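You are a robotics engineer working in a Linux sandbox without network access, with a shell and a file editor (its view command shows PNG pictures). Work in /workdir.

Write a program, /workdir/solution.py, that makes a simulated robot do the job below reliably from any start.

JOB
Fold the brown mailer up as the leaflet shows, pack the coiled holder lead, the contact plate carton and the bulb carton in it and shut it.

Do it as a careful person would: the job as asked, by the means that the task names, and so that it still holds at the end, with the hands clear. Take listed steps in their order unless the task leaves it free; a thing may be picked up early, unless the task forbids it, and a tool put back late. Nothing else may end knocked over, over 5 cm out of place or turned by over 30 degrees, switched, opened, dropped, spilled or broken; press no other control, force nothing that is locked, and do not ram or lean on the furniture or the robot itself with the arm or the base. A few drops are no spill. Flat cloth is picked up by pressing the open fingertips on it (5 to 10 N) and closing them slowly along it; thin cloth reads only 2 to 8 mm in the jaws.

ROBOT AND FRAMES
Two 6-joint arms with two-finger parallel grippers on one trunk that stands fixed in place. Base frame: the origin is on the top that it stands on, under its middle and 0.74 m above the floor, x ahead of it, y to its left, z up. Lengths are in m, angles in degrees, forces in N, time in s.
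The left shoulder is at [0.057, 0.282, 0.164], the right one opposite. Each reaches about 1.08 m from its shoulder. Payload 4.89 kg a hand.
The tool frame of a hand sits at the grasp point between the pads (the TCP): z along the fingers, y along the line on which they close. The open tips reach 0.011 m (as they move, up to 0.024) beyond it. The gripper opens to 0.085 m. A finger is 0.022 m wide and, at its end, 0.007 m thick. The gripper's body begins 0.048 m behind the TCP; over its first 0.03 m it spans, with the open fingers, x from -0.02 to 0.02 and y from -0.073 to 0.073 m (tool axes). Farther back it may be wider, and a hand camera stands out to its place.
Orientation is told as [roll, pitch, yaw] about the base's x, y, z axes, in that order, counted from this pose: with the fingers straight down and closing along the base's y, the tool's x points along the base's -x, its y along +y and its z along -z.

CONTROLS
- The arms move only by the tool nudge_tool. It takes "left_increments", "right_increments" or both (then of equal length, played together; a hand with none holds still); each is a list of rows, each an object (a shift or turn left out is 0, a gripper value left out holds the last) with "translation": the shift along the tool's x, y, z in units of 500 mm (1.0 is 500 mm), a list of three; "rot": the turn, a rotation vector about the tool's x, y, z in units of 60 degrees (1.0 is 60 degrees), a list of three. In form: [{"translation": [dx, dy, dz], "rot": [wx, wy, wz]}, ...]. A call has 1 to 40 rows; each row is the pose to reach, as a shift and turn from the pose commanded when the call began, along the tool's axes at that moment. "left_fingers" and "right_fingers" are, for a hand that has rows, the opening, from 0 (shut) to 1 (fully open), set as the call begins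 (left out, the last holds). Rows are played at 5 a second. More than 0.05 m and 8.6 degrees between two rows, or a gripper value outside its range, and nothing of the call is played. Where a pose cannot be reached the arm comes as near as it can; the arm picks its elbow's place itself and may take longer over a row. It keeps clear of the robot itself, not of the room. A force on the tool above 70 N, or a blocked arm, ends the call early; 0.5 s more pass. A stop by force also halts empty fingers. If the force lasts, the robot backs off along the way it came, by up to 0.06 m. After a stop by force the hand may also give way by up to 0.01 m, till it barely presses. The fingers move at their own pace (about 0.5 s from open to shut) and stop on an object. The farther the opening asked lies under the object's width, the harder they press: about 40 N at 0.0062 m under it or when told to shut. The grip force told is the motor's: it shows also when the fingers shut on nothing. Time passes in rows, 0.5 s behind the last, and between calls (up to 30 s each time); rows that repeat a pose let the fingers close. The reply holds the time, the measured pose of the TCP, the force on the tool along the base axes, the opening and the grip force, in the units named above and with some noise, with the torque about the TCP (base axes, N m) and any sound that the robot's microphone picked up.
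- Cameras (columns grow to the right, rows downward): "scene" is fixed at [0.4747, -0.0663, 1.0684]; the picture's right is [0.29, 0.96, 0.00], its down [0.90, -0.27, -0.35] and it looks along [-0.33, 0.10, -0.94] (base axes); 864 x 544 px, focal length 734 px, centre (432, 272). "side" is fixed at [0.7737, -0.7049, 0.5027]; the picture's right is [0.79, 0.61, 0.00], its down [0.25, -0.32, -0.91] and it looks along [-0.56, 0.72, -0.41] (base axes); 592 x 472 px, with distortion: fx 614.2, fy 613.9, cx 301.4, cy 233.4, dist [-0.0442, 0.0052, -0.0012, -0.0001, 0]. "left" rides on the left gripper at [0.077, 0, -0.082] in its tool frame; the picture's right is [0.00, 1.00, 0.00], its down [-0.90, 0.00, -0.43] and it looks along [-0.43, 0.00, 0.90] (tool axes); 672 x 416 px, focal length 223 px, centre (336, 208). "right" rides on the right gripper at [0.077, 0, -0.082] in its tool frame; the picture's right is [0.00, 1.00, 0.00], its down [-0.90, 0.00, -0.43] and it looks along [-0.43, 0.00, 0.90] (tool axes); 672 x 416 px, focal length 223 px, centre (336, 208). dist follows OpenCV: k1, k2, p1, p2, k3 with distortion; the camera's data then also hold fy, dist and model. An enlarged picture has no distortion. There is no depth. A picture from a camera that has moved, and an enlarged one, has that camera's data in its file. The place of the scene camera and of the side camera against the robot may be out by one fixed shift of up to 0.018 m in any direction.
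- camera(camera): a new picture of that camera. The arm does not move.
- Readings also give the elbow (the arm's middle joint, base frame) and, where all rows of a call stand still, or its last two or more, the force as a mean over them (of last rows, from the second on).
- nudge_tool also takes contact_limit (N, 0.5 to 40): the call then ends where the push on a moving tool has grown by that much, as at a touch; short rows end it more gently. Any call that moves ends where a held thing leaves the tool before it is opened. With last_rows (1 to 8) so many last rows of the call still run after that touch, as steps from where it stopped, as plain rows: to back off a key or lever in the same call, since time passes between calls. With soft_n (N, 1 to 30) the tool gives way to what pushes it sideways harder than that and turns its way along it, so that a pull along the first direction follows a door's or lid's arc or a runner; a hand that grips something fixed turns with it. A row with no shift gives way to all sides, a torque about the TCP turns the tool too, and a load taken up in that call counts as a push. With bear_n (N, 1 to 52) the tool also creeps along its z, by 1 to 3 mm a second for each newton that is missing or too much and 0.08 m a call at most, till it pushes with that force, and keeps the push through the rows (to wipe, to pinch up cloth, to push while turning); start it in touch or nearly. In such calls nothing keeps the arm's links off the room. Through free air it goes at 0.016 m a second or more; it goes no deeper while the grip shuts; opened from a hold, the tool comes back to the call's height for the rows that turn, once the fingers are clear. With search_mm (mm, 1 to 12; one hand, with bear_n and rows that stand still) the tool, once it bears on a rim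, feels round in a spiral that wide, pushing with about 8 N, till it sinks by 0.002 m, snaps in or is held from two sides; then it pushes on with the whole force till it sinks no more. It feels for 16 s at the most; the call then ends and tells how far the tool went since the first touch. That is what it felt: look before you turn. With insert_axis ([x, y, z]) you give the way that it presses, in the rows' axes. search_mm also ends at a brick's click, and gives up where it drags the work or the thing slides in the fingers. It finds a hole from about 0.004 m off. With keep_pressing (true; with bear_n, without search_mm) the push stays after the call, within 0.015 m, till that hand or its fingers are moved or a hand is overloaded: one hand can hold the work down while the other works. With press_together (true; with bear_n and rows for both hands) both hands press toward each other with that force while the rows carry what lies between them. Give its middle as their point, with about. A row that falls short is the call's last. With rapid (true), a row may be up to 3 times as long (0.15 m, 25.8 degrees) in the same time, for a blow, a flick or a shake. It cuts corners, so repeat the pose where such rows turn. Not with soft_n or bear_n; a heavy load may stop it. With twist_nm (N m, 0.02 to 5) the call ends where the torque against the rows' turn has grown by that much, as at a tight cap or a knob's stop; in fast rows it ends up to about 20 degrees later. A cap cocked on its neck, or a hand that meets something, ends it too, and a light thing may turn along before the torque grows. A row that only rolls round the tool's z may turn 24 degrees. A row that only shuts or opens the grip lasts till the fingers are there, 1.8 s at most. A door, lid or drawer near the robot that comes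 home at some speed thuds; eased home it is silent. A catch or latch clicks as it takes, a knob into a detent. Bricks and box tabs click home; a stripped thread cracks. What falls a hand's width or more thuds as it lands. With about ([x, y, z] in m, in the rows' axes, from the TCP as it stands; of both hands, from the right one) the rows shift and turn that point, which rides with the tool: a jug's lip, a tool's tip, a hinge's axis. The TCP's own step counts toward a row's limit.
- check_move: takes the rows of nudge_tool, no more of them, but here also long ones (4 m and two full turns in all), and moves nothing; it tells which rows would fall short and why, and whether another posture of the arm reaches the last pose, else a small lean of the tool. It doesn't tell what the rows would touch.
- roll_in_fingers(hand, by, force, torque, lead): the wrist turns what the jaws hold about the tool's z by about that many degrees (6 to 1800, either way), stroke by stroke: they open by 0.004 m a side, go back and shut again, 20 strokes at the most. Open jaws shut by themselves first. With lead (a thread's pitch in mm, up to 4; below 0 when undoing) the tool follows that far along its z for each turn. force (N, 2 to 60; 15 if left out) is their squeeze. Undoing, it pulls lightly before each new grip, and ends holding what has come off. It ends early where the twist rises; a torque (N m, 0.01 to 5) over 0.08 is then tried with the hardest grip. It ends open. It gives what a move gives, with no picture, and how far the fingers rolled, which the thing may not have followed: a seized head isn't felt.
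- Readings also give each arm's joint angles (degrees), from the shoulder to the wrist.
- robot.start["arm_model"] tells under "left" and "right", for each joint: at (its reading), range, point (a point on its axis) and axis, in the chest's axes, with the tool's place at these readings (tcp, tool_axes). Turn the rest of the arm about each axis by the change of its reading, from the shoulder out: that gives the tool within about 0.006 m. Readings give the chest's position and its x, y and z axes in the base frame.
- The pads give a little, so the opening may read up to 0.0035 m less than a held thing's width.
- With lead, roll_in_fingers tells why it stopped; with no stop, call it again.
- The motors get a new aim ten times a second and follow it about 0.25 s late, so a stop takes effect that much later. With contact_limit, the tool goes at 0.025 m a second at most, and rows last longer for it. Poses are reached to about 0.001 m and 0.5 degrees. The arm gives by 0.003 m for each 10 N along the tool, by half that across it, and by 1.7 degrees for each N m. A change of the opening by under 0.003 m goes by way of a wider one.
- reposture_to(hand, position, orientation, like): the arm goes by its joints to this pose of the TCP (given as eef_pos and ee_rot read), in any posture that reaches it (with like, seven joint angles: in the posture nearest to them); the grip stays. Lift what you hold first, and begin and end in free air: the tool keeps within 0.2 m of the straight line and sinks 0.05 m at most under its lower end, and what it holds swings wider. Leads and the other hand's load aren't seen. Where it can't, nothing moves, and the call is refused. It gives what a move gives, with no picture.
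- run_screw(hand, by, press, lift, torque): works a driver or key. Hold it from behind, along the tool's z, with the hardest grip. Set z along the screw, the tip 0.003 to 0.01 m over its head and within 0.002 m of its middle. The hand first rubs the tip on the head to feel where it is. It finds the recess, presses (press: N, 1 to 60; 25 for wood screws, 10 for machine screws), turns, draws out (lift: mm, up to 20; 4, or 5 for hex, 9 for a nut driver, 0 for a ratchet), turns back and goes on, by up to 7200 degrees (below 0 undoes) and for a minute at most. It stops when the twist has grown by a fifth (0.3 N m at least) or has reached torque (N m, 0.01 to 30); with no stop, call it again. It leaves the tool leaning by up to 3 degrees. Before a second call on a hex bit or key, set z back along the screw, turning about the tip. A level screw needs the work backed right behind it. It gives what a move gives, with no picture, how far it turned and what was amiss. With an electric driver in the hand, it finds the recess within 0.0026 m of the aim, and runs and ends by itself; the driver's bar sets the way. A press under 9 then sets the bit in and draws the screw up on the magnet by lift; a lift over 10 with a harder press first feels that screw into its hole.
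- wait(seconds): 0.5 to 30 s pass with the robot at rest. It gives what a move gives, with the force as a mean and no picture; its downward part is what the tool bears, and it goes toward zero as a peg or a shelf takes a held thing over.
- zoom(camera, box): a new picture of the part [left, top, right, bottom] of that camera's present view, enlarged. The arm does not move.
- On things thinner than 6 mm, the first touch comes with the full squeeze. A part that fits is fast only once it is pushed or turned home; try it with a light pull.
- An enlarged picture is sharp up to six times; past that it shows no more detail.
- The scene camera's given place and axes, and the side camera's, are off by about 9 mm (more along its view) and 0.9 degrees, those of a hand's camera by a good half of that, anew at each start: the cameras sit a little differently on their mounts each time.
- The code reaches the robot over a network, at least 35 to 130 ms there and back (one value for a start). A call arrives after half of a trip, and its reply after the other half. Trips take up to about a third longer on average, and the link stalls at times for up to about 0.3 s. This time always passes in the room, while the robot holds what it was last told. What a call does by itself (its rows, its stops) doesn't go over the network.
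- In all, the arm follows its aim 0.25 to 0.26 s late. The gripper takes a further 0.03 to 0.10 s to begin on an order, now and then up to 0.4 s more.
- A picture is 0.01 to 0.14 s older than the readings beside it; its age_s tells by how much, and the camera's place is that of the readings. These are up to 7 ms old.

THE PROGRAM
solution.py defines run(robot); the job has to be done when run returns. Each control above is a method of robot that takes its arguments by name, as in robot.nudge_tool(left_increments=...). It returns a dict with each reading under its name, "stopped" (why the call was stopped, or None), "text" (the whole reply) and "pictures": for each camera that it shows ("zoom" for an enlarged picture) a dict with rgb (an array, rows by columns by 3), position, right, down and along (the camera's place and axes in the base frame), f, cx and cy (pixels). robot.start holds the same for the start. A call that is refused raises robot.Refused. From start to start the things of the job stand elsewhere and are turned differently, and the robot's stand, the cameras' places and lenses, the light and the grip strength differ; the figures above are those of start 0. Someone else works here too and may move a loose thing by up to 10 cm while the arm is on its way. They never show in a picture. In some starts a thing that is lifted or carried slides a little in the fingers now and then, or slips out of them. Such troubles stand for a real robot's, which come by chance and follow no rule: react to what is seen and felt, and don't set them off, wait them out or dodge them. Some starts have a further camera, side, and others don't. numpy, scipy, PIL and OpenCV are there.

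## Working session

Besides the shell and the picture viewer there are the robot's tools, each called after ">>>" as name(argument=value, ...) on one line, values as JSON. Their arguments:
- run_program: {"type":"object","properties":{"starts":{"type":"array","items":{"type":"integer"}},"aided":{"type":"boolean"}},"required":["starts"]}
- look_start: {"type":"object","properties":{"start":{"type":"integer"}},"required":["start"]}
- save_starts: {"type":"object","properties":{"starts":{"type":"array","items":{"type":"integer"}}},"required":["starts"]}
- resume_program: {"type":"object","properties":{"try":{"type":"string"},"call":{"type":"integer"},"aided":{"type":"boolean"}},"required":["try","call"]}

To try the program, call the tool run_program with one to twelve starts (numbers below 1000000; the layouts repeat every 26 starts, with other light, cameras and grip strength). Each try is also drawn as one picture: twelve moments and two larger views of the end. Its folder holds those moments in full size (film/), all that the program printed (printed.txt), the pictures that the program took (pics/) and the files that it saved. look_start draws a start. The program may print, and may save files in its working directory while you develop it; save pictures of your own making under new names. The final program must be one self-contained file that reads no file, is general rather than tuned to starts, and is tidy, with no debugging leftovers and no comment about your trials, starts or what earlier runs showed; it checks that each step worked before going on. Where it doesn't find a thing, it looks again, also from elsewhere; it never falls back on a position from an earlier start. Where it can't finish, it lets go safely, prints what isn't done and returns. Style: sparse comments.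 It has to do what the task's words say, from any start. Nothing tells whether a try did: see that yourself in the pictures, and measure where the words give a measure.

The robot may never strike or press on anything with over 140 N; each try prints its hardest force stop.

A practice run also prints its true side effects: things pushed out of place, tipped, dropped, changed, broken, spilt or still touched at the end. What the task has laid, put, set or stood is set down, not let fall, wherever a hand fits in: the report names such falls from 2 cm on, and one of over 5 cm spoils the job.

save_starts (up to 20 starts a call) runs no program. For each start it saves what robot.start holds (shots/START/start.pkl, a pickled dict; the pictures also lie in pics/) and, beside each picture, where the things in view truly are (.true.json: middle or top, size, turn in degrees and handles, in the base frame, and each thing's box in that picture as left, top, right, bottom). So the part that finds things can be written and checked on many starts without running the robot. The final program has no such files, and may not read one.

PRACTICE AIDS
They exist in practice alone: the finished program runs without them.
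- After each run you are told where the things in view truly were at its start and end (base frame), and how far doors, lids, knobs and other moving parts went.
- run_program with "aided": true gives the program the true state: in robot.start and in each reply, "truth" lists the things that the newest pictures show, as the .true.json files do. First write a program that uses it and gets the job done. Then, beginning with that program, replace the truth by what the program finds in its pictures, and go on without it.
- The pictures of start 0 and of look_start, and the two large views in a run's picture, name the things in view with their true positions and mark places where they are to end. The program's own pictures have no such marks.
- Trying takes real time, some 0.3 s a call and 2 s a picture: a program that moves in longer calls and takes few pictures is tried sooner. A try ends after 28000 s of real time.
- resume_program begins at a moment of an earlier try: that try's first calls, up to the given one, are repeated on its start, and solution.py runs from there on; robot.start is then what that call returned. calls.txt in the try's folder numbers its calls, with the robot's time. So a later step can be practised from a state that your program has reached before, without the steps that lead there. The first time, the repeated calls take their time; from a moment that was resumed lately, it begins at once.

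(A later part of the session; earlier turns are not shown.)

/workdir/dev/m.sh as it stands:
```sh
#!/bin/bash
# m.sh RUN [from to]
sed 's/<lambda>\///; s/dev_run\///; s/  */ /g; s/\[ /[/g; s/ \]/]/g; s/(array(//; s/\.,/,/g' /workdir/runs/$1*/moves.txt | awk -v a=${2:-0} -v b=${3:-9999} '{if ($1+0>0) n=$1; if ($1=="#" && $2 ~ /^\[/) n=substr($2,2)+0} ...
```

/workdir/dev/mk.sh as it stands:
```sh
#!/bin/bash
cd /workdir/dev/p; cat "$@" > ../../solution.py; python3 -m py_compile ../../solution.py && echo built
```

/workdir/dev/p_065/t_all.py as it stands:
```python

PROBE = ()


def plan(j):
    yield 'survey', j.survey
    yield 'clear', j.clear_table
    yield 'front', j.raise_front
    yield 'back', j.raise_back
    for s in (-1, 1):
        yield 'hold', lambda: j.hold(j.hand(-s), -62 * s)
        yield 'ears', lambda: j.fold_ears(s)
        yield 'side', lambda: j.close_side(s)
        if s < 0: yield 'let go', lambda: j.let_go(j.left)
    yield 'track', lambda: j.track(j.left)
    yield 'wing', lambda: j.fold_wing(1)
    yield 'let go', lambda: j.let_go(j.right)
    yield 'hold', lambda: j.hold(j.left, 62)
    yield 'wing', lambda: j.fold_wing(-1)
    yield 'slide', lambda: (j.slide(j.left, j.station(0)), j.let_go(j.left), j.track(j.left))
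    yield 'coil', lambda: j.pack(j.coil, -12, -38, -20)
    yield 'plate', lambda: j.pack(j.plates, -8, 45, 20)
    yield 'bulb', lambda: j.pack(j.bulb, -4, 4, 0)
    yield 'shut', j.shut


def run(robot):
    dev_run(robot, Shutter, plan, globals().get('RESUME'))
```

```bash
cd /workdir; W=150 dev/m.sh 068_start14 96 110; W=150 dev/m.sh 068_start14 170 177; echo; W=150 dev/m.sh 068_start16 82 91;  W=150 dev/m.sh 068_start16 150 156; echo; W=150 dev/m.sh 068_start17 104 127;  W=150 dev/m.sh 068_start17 188 193
```

```text
# [97] fit r2 [237.4 -1.1 26.9] d [0. 0.2 0.] agree 0.78 [0.2 0.2 0.1] front=0
# true [0.237, -0.002, 0.002] 27.0
98 raise_front/pin r [-11.7 -0.4 10.7] F[-0.3 -0.8 -1.] o70.3 g0
99 pin/press r [-13.2 -0.8 5.9] F[0.6 0.3 3.] o70.3 g0
100 pin/press r [-13. -0.8 5.8] F[-0.9 -1.1 10.4] o72.3 g4
101 pin/press r [-13.1 -0.7 5.4] F[-2.5 -1.8 18.7] o75.1 g8
102 pin/press r [-13. -0.7 5.3] F[-1. -1.7 24.9] o77.1 g12
103 pin/press r [-12.8 -0.7 4.4] F[-1.8 -2. 32.6] o81.3 g18
104 pin/press r [-12.3 -0.2 2.3] F[2. 0.1 28.1] o88.1 g16
105 pin/press r [-12.3 -0.5 2.2] F[-1.2 1.8 37.4] o88.1 g16
# [106] fit l1 [237.2 -2.2 26.9] d [-0.1 -1.1 0.1] agree 0.84 [0.3 0.3 0.1] front=-0
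# true [0.237, -0.003, 0.002] 27.0
107 logged/raise_front l [123.9 35. 69.1] F[-0.7 -0.3 0.1] o0.0 g16 r [-11.6 0.4 2.2] F[-0.3 2.5 36.9] o88.1 g16
108 raise_front/prise_front l [121.6 34.9 4.4] F[-0.9 0.8 -0.2] o0.0 g17 r [-11.6 0.5 2.2] F[0.9 0.6 36.5] o88.1 g16
# [109] STOP stopped in row 3 (left hand): the force on the tool passed its limit at 70 N (the readings
109 raise_front/prise_front l [120.7 35.2 0.1] F[0.5 1.7 3.5] o0.0 g17 r [-10.7 1.1 4.3] F[-2.4 -0.7 15.] o76.1 g7
#TROUBLE 2 call 109 raise_front:829/prise_front:786/move:260 the left hand was stopped in row 3 (left hand): the force on the tool passed its limit at
110 withdraw/back_off l [120.8 35.1 0.6] F[0.6 -0.1 1.1] o14.3 g0 r [-10.7 1.1 4.4] F[-1.7 -0.8 15.5] o76.1 g8
# [170] fit l1 [269.8 -0.1 95.2] d [-0.8 -1. 0.1] agree 1.13 [0.4 0.2 0.1] front=87 back=-0
# true [0.27, 0.0, 0.002] -265.0 lo=-2 F=85
171 logged/raise_back r [-129.1 -144.3 1.5] F[0.1 -0.5 -0.6] o30.4 g0
172 logged/raise_back r [-83.8 -100.5 0.2] F[0.8 0.3 -0.9] o30.4 g0
173 raise_back/pinch r [-83.7 -101.7 2.] F[0. 0.2 0.3] o2.5 g16
174 logged/raise_back r [-23.6 -101.2 23.8] F[-2.5 -0.1 7.3] o8.4 g21
175 logged/raise_back r [-23.1 -101.2 23.8] F[-2.3 -1.9 9.8] o6.6 g19
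176 raise_back/pinch r [-23.1 -101.2 23.8] F[-2.3 -2.4 9.9] o6.6 g19
#TROUBLE 3 call 176 raise_back:862/pinch:757 the card is not between the fingers
177 withdraw/back_off l [257.1 -102.4 150.2] F[0.1 0.2 0.2] o84.7 g0 r [-23.1 -101.2 23.8] F[-2.2 -2.6 10.] o6.6 g19

82 logged/raise_front l [124.8 34.4 70.6] F[0.9 -0.5 0.2] o0.2 g17 r [-12.9 2.2 5.1] F[1.1 -2.8 38.2] o77.5 g20
83 raise_front/prise_front l [122.1 34.7 4.1] F[-0.7 0.1 0.] o0.2 g18 r [-12.9 2.2 5.1] F[0.4 -4.3 39.2] o77.5 g20
84 raise_front/prise_front l [118.1 34.9 -0.1] F[1.5 -0.1 2.2] o0.2 g18 r [-12.9 2.2 5.1] F[0.7 -4. 38.6] o77.5 g20
85 raise_front/prise_front l [116. 34.8 0.] F[2.6 0.3 4.6] o0.2 g18 r [-12.9 2.2 5.1] F[0.9 -4. 38.4] o77.5 g20
86 raise_front/prise_front l [112.9 35.2 0.1] F[4.7 -0.2 4.3] o0.2 g17 r [-12.9 2.2 5.1] F[0.9 -3.9 38.2] o77.5 g19
87 raise_front/prise_front l [112.2 35.3 -0.1] F[10.5 -1.1 3.1] o0.2 g18 r [-13. 2.3 5.1] F[0.6 -3.9 38.2] o77.5 g20
88 raise_front/prise_front l [110.5 35.9 0.] F[15.4 1.5 2.4] o0.2 g17 r [-13.3 2.1 4.9] F[-0.8 -3.9 37.] o77.1 g19
89 raise_front/prise_front l [109.9 36.3 2.9] F[14.7 3. 0.] o0.2 g18 r [-13.6 2.1 4.9] F[-1.9 -4.2 36.8] o77.1 g19
90 raise_front/prise_front l [109.4 36.4 7.3] F[13.7 3.1 0.] o0.2 g18 r [-13.9 2. 5.] F[-2.1 -4.4 37.2] o77.5 g19
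91 raise_front/prise_front l [101.5 35.5 12.3] F[-0.2 -0. -0.1] o0.2 g18 r [-13.9 2. 4.9] F[-2.5 -4.2 36.5] o77.5 g20
#TROUBLE 2 call 91 raise_front:829/prise_front:796 the front wall slipped off the finger
150 logged/raise_back r [-127.2 -143.9 2.2] F[0. 0.4 -0.3] o29.9 g0
151 logged/raise_back r [-84.9 -102.3 0.2] F[0.6 -1. 0.] o29.9 g0
152 raise_back/pinch r [-84.6 -100.7 1.9] F[0. -0.1 -0.1] o2.8 g18
153 logged/raise_back r [-23.4 -100.4 25.1] F[-4.1 -1.3 11.6] o7.3 g22
154 logged/raise_back r [-22.9 -100.7 24.9] F[-3. -1.5 11.4] o6.1 g20
155 raise_back/pinch r [-22.9 -100.7 24.9] F[-2.7 -1.8 11.2] o6.1 g20
#TROUBLE 3 call 155 raise_back:862/pinch:757 the card is not between the fingers
156 withdraw/back_off l [258.4 -105.7 150.1] F[0. -0.4 -0.3] o85.1 g0 r [-22.9 -100.7 24.9] F[-2.4 -1.8 11.2] o6.1 g20

104 pin/press r [-13.1 0.1 5.] F[-0. -3.9 34.] o76.8 g17
105 pin/press r [-12. -0. 2.] F[4. -2.5 30.1] o88.2 g16
106 pin/press r [-12.1 0.1 1.8] F[5.5 -3.4 32.1] o88.2 g16
107 pin/press r [-12.1 0.2 1.7] F[5. -5.8 40.2] o88.2 g16
# [108] fit l1 [236.9 7.2 -8.9] d [-0.9 -0.7 -0.1] agree 0.82 [0.2 0.3 0.1] front=-1
# true [0.236, 0.008, 0.002] -9.0
109 logged/raise_front l [126.1 36.3 70.4] F[0.3 -0.4 0.3] o0.0 g16 r [-11.5 1.1 1.7] F[4.3 -6.3 39.5] o88.2 g15
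110 raise_front/prise_front l [121.7 35.4 3.7] F[0.1 -0.1 -0.1] o0.0 g17 r [-11.5 1.2 1.7] F[4.9 -4.7 39.2] o88.2 g15
111 raise_front/prise_front l [117.3 35. -1.2] F[-0.3 -0.1 0.2] o0.0 g17 r [-11.5 1.2 1.7] F[4.8 -5.4 39.6] o88.2 g15
112 raise_front/prise_front l [114.8 34.4 -0.2] F[1. -0.6 1.9] o0.0 g17 r [-11.5 1.2 1.7] F[4.7 -5.6 39.9] o88.2 g15
113 raise_front/prise_front l [111.8 34.8 -0.1] F[3.1 -0.6 5.1] o0.0 g17 r [-11.5 1.2 1.7] F[5. -5.2 39.8] o88.2 g15
114 raise_front/prise_front l [110.8 34.8 0.1] F[6.5 1.1 6.2] o0.0 g17 r [-11.6 1.2 1.7] F[4.4 -5.4 39.6] o88.2 g15
115 raise_front/prise_front l [109.3 35.2 -0.2] F[13.2 2.3 2.7] o0.0 g17 r [-12.2 1.6 1.8] F[2.9 -4.6 39.7] o88.2 g15
116 raise_front/prise_front l [108.3 35.7 -0.2] F[14.3 1.9 2.2] o0.0 g17 r [-12.6 1.3 1.8] F[2.3 -3.6 39.5] o88.2 g15
117 raise_front/prise_front l [107.9 35.7 -0.2] F[16.7 3.7 4.] o0.0 g17 r [-12.9 1.4 1.8] F[1.1 -3.7 40.1] o88.2 g15
118 raise_front/prise_front l [107.5 35.8 1.] F[14.5 3.1 0.1] o0.0 g17 r [-13.1 1.4 1.8] F[0.4 -3.2 39.8] o88.2 g15
119 raise_front/prise_front l [106.8 35.5 5.6] F[15.9 4.4 0.] o0.0 g17 r [-13.4 1.2 1.7] F[-0.4 -3.3 40.] o88.2 g16
120 raise_front/prise_front l [105.2 35.7 12.2] F[16.2 4.7 0.3] o0.0 g17 r [-13.8 1.3 1.7] F[-1.7 -3.6 40.2] o88.2 g16
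121 raise_front/prise_front l [102.3 35.7 20.] F[16. 2.6 2.1] o0.0 g16 r [-13.9 1.2 1.7] F[-2.1 -3.2 40.3] o88.2 g15
122 raise_front/prise_front l [97.6 35.8 29.] F[15.5 2.8 4.7] o0.0 g17 r [-14. 1.3 1.7] F[-2.4 -3.8 40.] o88.2 g15
123 raise_front/prise_front l [88.6 35.6 38.8] F[16.4 5.1 11.7] o0.0 g17 r [-14.1 1.3 1.6] F[-3.2 -3.1 40.1] o88.2 g16
124 raise_front/prise_front l [117.3 34.8 46.6] F[-0. 0.3 0.3] o0.0 g17 r [-14.1 1.3 1.6] F[-2.2 -3.5 39.9] o88.2 g15
125 logged/raise_front l [112. 35.3 43.5] F[-0.6 0. -0.6] o28.0 g0 r [-14.1 1.3 1.6] F[-3.4 -2.4 39.9] o88.2 g15
# [126] STOP stopped in row 4 (right hand): the force on the tool passed its limit at 70 N (the reading
126 logged/raise_front l [74.3 36.2 42.6] F[0.6 0.2 0.1] o28.0 g0 r [-15. 1.2 2.9] F[-0.1 -1.4 4.2] o79.1 g4
#TROUBLE 2 call 126 raise_front:832/move:260 the left hand was stopped in row 4 (right hand): the force on the tool passed its limit at 70 N (the read
127 withdraw/back_off l [74.7 36.3 43.9] F[0.1 0.1 0.1] o42.1 g0 r [-14.9 1.5 2.9] F[-2.4 -0.2 11.4] o74.2 g5
188 logged/raise_back r [-83.6 -102. 0.6] F[-0. -0.3 0.2] o29.7 g0
189 raise_back/pinch r [-84.5 -101.1 1.8] F[0.1 -0.3 -0.] o2.7 g16
190 logged/raise_back r [-25. -101.2 24.9] F[-3.3 -4.6 16.2] o7.7 g21
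191 logged/raise_back r [-25. -101.4 24.6] F[-2.5 -3.9 13.4] o6.4 g19
192 raise_back/pinch r [-25. -101.4 24.6] F[-2.8 -4.3 13.2] o6.4 g19
#TROUBLE 3 call 192 raise_back:862/pinch:757 the card is not between the fingers
193 withdraw/back_off l [258.4 -102.6 149.7] F[0. 0.2 -0.] o84.7 g0 r [-25. -101.4 24.6] F[-2.6 -4.3 13.4] o6.4 g19
```

```bash
cd /workdir; wc -l dev/p/*.py; cat dev/b.sh; cat dev/final.sh; cat t_all.py dev/t_all.py dev/p/t_all.py 2>/dev/null
```

```text
  120 dev/p/00_geom.py
  203 dev/p/10_rig.py
   62 dev/p/20_model.py
  239 dev/p/30_vision.py
  119 dev/p/35_scene.py
  265 dev/p/40_fold.py
  188 dev/p/50_pack.py
   64 dev/p/60_shut.py
   45 dev/p/90_run.py
    1 dev/p/t_all.py
   25 dev/p/t_fold.py
  159 dev/p/t_log.py
   15 dev/p/t_pack.py
   21 dev/p/t_probe.py
    2 dev/p/t_res.py
   29 dev/p/t_seat.py
   27 dev/p/t_survey.py
 1584 total
#!/bin/bash
# b.sh plan [RUN k]
cd /workdir; extra=""
if [ -n "$2" ]; then python3 dev/res.py $2 $3; extra=t_res.py; fi
dev/mk.sh $(cd dev/p; ls [0-9]*.py) t_log.py $1 $extra
#!/bin/bash
cd /workdir; dev/mk.sh $(cd dev/p; ls [0-9]*.py)
PROBE = ()
```

```bash
cd /workdir; cat dev/p/00_geom.py dev/p/10_rig.py dev/p/20_model.py
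```

```text
"""Folds the mailer, packs the coil and the two cartons in it and shuts it. Lengths are in mm, angles in degrees."""
import contextlib
import functools
import itertools
import math

import cv2
import numpy as np
from scipy.ndimage import map_coordinates
from scipy.optimize import least_squares
from scipy.spatial.transform import Rotation

EX, EY, UP = np.eye(3)
DOWN = -UP
SIDE = {'left': 1, 'right': -1}
EYE = np.array([77.0, 0, -82])


class Trouble(Exception):
    """A step did not work out."""


def vec(*a):
    return np.array(a, float)


def sin(a):
    return math.sin(math.radians(a))


def cos(a):
    return math.cos(math.radians(a))


def norm(v):
    return float(np.linalg.norm(v))


def unit(v):
    return np.asarray(v, float) / norm(v)


def level(a):
    return vec(cos(a), sin(a), 0)


def upward(a):
    return vec(cos(a), 0, sin(a))


def bearing(v):
    return math.degrees(math.atan2(v[1], v[0]))


def spin(v):
    return cv2.Rodrigues(np.radians(np.asarray(v, float)))[0]


def rotvec(R):
    return Rotation.from_matrix(R).as_rotvec(degrees=True)


def axes(z, x):
    z = unit(z)
    x = unit(x - z * np.dot(x, z))
    return np.column_stack([x, np.cross(z, x), z])


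def lean(toward, by):
    """The way the fingers point when the hand leans toward a level direction."""
    return DOWN * cos(by) - toward * sin(by)


def tip_reach(opening):
    return float(np.interp(opening, [10, 30, 50, 70, 85], [24, 23, 20.5, 16, 11]))


def tool(tip, z, x, opening=0):
    """The TCP's pose that puts the middle of the fingertips at tip; x is the camera's side."""
    R = axes(z, x)
    return tip - R[:, 2] * tip_reach(opening), R


def shifted(pose, by):
    return pose[0] + by, pose[1]


def backed(pose, by):
    return shifted(pose, -by * pose[1][:, 2])


def steps(a, b, most):
    return np.linspace(a, b, max(1, math.ceil(abs(b - a) / most)) + 1)[1:]


class Frame:
    """A place on the table with a heading."""

    def __init__(self, x, y, yaw):
        self.c, self.yaw, self.R = vec(x, y, 0), yaw, spin(UP * yaw)

    def values(self):
        return vec(*self.c[:2], self.yaw)

    def point(self, p):
        return self.c + np.asarray(p, float) @ self.R.T

    def local(self, p):
        return (p - self.c) @ self.R

    def tool(self, tip, z, x, opening=0):
        return tool(self.point(tip), self.R @ z, self.R @ x, opening)

    def carry(self, pose, goal):
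        """Where a pose that is fixed to this frame comes when the frame moves to goal."""
        return goal.point(self.local(pose[0])), goal.R @ self.R.T @ pose[1]

    def toward(self, goal):
        a, b = self.values(), goal.values()
        return [Frame(*(a + (b - a) * s)) for s in steps(0, 1, 1 / max(1, norm((b - a) / [15, 15, 4])))]


class Arm:
    """Kinematics of one arm, from the model that the robot gives."""
    USED = [0, 1, 3, 4, 5, 6]

    def __init__(self, model, chest):
        self.at = np.array(model['at'])[self.USED]
        self.low, self.high = np.array(model['range'])[self.USED].T
        self.points = np.array(model['point'])[self.USED] * 1000 + chest
        self.dirs = np.array([unit(model['axis'][i]) for i in self.USED])
        self.tcp = np.array(model['tcp']) * 1000 + chest
        self.tool = Rotation.from_matrix(np.array(model['tool_axes']).T).as_matrix()
        self.base = self.points[0] * [1, 1, 0]

    def forward(self, q):
        R, t, points, dirs = np.eye(3), np.zeros(3), [], []
        for p, a, d in zip(self.points, self.dirs, q - self.at):
            points.append(R @ p + t)
            dirs.append(R @ a)
            S = spin(a * d)
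            R, t = R @ S, t + R @ (p - S @ p)
        return R @ self.tcp + t, R @ self.tool, np.array(points), np.array(dirs)

    def solve(self, pose, q):
        q = np.array(q, float)
        for _ in range(60):
            t, S, points, dirs = self.forward(q)
            error = np.concatenate([pose[0] - t, 300 * cv2.Rodrigues(pose[1] @ S.T)[0].ravel()])
            if norm(error) < 0.2:
                return q
            J = np.vstack([np.cross(dirs, t - points).T, 300 * dirs.T])
            d = np.degrees(J.T @ np.linalg.solve(J @ J.T + 10 * np.eye(6), error))
            q += d / max(1, np.abs(d).max() / 20)
        return None

    def posture(self, pose):
        """Elbow-up joint angles for a pose, or None where it is out of reach."""
        seed = vec(45, 0, 110, 110, 90, 0)
        _, S, _, dirs = self.forward(seed)
        twist = Rotation.from_matrix(S.T @ pose[1]).as_quat()[2:]
        seed[5] = math.degrees(2 * math.atan2(*twist)) * np.dot(dirs[5], S[:, 2])
        q = self.solve(pose, seed)
        if q is None:
            return None
        q[5] = (q[5] + 180) % 360 - 180
        return q if np.all(q > self.low + 1) and np.all(q < self.high - 1) else None

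    def glide(self, start, goal, arc):
        """Poses along a straight line, or an arc about the base, turning the way round that the wrist allows."""
        q0, q1 = self.posture(start), self.posture(goal)
        if q0 is None or q1 is None:
            raise Trouble('a pose is out of reach')
        if norm(rotvec(start[1].T @ goal[1])) < 5 and norm(start[0] - goal[0]) < 100:
            return [goal]
        way = []
        for s in np.arange(1, 7) / 7:
            line, (swung, R, _) = start[0] + (goal[0] - start[0]) * s, self.forward(q0 + (q1 - q0) * s)[:3]
            way.append((vec(*swung[:2], line[2]) if arc else line, R))
        return way + [goal]

    def roomy(self, pose, box=None):
        """Whether the arm keeps off its shoulder, the things behind the trunk, the wall on the left and a standing lid."""
        q = self.posture(pose)
        if q is None:
            return False
        elbow, forearm, cuff = self.forward(q)[2][2:5]
        points = np.array([forearm, cuff] + [backed(pose, by)[0] for by in (0, 80, 160, 242)])
        if box and np.linalg.norm(np.maximum(np.abs(box.local(points) + 45 * EX) - (35, 75, 210), 0), axis=1).min() < 95:
            return False
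        return norm((points[-1] - self.base)[:2]) > 235 and points[:, 0].min() > -70 and max(elbow[1], forearm[1] - 20) < 485


class Hand:
    """One gripper, moved by absolute poses."""

    def __init__(self, rig, name):
        start = rig.robot.start
        self.rig, self.name, self.side = rig, name, SIDE[name]
        self.arm = Arm(start['arm_model'][name], vec(*start['chest position']) * 1000)
        self.aim = self.pose()
        self.mount, self.cast = np.zeros(6), None

    def read(self, what):
        return np.array(self.rig.last[f'{self.name}_{what}'], float)

    def pose(self):
        R = Rotation.from_euler('xyz', self.read('ee_rot'), degrees=True).as_matrix()
        return self.read('eef_pos') * 1000, R @ np.diag([-1.0, 1, -1])

    def opening(self):
        return float(self.read('opening')) * 1000

    def tip(self):
        p, R = self.pose()
        return p + R[:, 2] * tip_reach(self.opening())

    def eye_height(self):
        p, R = self.pose()
        return (p + R @ EYE)[2]

    def force(self):
        return self.read('mean force' if f'{self.name}_mean force' in self.rig.last else 'force')

    def joints(self):
        return self.read('joint angles')[Arm.USED]

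    def rows(self, poses):
        p0, R0 = self.aim
        return {f'{self.name}_increments': [{'translation': (R0.T @ (p - p0) / 500).tolist(),
                                             'rot': (rotvec(R0.T @ R) / 60).tolist()} for p, R in poses]}

    def split(self, poses):
        """Rows short enough for the robot, through these poses."""
        fine = []
        for (p, R), (q, S) in zip([self.aim] + poses, poses):
            w = rotvec(R.T @ S)
            fine += [(p + (q - p) * s, R @ spin(w * s)) for s in steps(0, 1, 1 / max(1, norm(q - p) / 40, norm(w) / 8))]
        return fine

    def move(self, *poses, grip=None, **options):
        """Goes through the poses; tells whether a touch that was asked for ended the move."""
        todo, moving = list(poses), poses[-1] is not self.aim
        if norm(self.force()) < 2.5:
            self.aim = self.pose()
        for _ in range(12):
            todo = self.split(todo)
            n = next((i for i, (_, R) in enumerate(todo) if i == 40 or norm(rotvec(self.aim[1].T @ R)) > 150), len(todo))
            if grip is not None:
                options[f'{self.name}_fingers'] = min(1.0, grip / 85)
            stopped = self.rig.call('nudge_tool', **self.rows(todo[:n]), **options)['stopped']
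            if stopped:
                for hand in self.rig.hands:
                    hand.aim = hand.pose()
                if 'held thing' in stopped:
                    todo = todo[min(range(n), key=lambda i: norm(todo[i][0] - self.aim[0])):]
                    continue
                if 'contact_limit' in options and 'as was asked' in stopped:
                    return True
                raise Trouble(f'the {self.name} hand was {stopped.split(";")[0]}')
            self.aim, todo, grip = todo[n - 1], todo[n:], None
            options.pop(f'{self.name}_fingers', None)
            if moving and norm(self.pose()[0] - self.aim[0]) > 7 + 0.5 * norm(self.force()):
                self.aim = self.pose()
                raise Trouble(f'the {self.name} hand fell short')
            if not todo:
                return False
        raise Trouble(f'the {self.name} hand keeps stopping')

    def grip(self, opening):
        self.move(*[self.aim] * 3, grip=opening)
        return self.opening()

    def way(self, poses, arc):
        return [p for a, b in zip((self.aim,) + poses, poses) for p in self.arm.glide(a, b, arc)]

    def glide(self, *poses, grip=None, arc=False):
        self.move(*self.way(poses, arc), grip=grip)

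    def can(self, *poses, box=None):
        """Whether the hand can swing through the poses, keeping off the lid of this box."""
        if not all(self.arm.roomy(pose, box) for pose in poses):
            return False
        way = self.way(poses, True)
        return (all(self.arm.roomy(pose, box) for pose in way)
                and 'fall short' not in self.rig.call('check_move', **self.rows(way))['text'])

    def rise(self, height):
        if self.tip()[2] < height - 5:
            self.move(shifted(self.pose(), (height - self.tip()[2]) * UP))

    def press(self, touching, force):
        """From a pose that just touches, presses down with about this force and keeps it up."""
        depth, more = 0, 2
        while depth < force / 2 + 6:
            self.move(*[shifted(touching, (depth + min(more, 0.7 * k)) * DOWN) for k in range(1, 4 + int(more / 0.7))])
            if self.force()[2] > 0.85 * force:
                return
            depth, more = depth + more, np.clip((force - self.force()[2]) / 4, 0.5, 4)
        raise Trouble(f'the {self.name} hand finds nothing to press on')

    def look(self):
        return View(self.rig, self.rig.call('camera', camera=self.name)['pictures'][self.name], self)


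class Rig:
    def __init__(self, robot):
        self.robot, self.last, self.clicks, self.edge = robot, robot.start, 0, 280
        self.left, self.right = self.hands = [Hand(self, name) for name in SIDE]

    def call(self, control, **arguments):
        try:
            reply = getattr(self.robot, control)(**arguments)
        except self.robot.Refused as why:
            raise Trouble(f'{control} was refused: {why}') from why
        if 'left_eef_pos' in reply:
            self.last = reply
        self.clicks += sum(line.startswith('heard') and 'click' in line for line in reply['text'].split('\n'))
        return reply

    def wait(self, seconds):
        for _ in range(math.ceil(seconds / 30)):
            self.call('wait', seconds=min(seconds, 30))


# The mailer's own axes: X toward the front wall, Y along it, Z up, from the middle of its bottom.
CARD, WALL_X, WALL_Y, WALL_TOP = 3, 51.3, 82.9, 56.5


def blank():
    """Each panel of the flat mailer: its parent, a point on its crease, the crease's axis, its outline."""
    def both(*half):
        return list(half) + [(x, -y) for x, y in half[::-1]]

    corner = [(-234.5 - 22 * sin(a), 45.7 + 22 * cos(a)) for a in range(0, 91, 18)]
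    panels = {'bottom': (None, (0, 0), EY, both((WALL_X, WALL_Y), (-WALL_X, WALL_Y))),
              'front': ('bottom', (WALL_X, 0), -EY, both((106, 80), (WALL_X, 80))),
              'back': ('bottom', (-WALL_X, 0), EY, both((-WALL_X, 80), (-106.4, 80))),
              'lid': ('back', (-106.4, 0), EY, both((-106.4, 72.3), (-207, 72.3))),
              'tuck': ('lid', (-207, 0), EY, both((-207, 67.7), *corner))}
    ear = [(54.5, 80), (104, 80), (103, 102), (88, 127), (58, 127), (54.5, 123.5)]
    wing = [(-109.5, 72.3), (-111.5, 81), (-117.5, 93), (-127, 104), (-139, 112.5), (-153, 118.5), (-184.5, 118.5),
            (-201, 72.3)]
    for s in (1, -1):
        for name, parent, outline in (
                ('front ear', 'front', ear), ('back ear', 'back', [(-x, y) for x, y in ear]), ('wing', 'lid', wing),
                ('outer', 'bottom', [(52.8, WALL_Y), (52.8, 138.1), (-52.8, 138.1), (-52.8, WALL_Y)]),
                ('top', ('outer', s), [(48.8, 138.1), (48.5, 145.3), (-48.5, 145.3), (-48.8, 138.1)]),
                ('inner', ('top', s), [(48.5, 145.3), (45.7, 197.7), (-45.7, 197.7), (-48.5, 145.3)])):
            panels[name, s] = (parent, (0, s * outline[0][1]), s * EX, [(x, s * y) for x, y in outline])
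    return panels


PANELS = blank()


def fold(angles):
    """Each panel's rotation and shift for these crease angles."""
    folds = {None: (np.eye(3), np.zeros(3))}
    for name, (parent, at, axis, _) in PANELS.items():
        (R, t), S, p = folds[parent], spin(axis * angles.get(name, 0)), vec(*at, CARD / 2)
        folds[name] = R @ S, t + R @ (p - S @ p)
    return [np.array(part) for part in zip(*(folds[name] for name in PANELS))]


def folded(angles, panel, points):
    R, t = fold(angles)
    return np.einsum('nij,nj->ni', R[panel], points) + t[panel]


def samples():
    """Points over the panels' faces, and points along their edges with the edges' directions."""
    faces, edges = [], []
    for i, (*_, outline) in enumerate(PANELS.values()):
        grid = itertools.product(range(-250, 110, 14), range(-196, 197, 14))
        faces += [(i, x, y, CARD / 2) for x, y in grid if cv2.pointPolygonTest(np.float32(outline), (x, y), False) > 0]
        for a, b in zip(outline, outline[1:] + outline[:1]):
            a, b = vec(*a, 0), vec(*b, 0)
            n = max(1, round(norm(b - a) / 5))
            edges += [(i, *(a + (b - a) * (k + 0.5) / n), *unit(b - a)) for k in range(n)]
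    faces, edges = np.array(faces), np.array(edges)
    return (faces[:, 0].astype(int), faces[:, 1:]), (edges[:, 0].astype(int), edges[:, 1:4], edges[:, 4:])


FACES, EDGES = samples()
```

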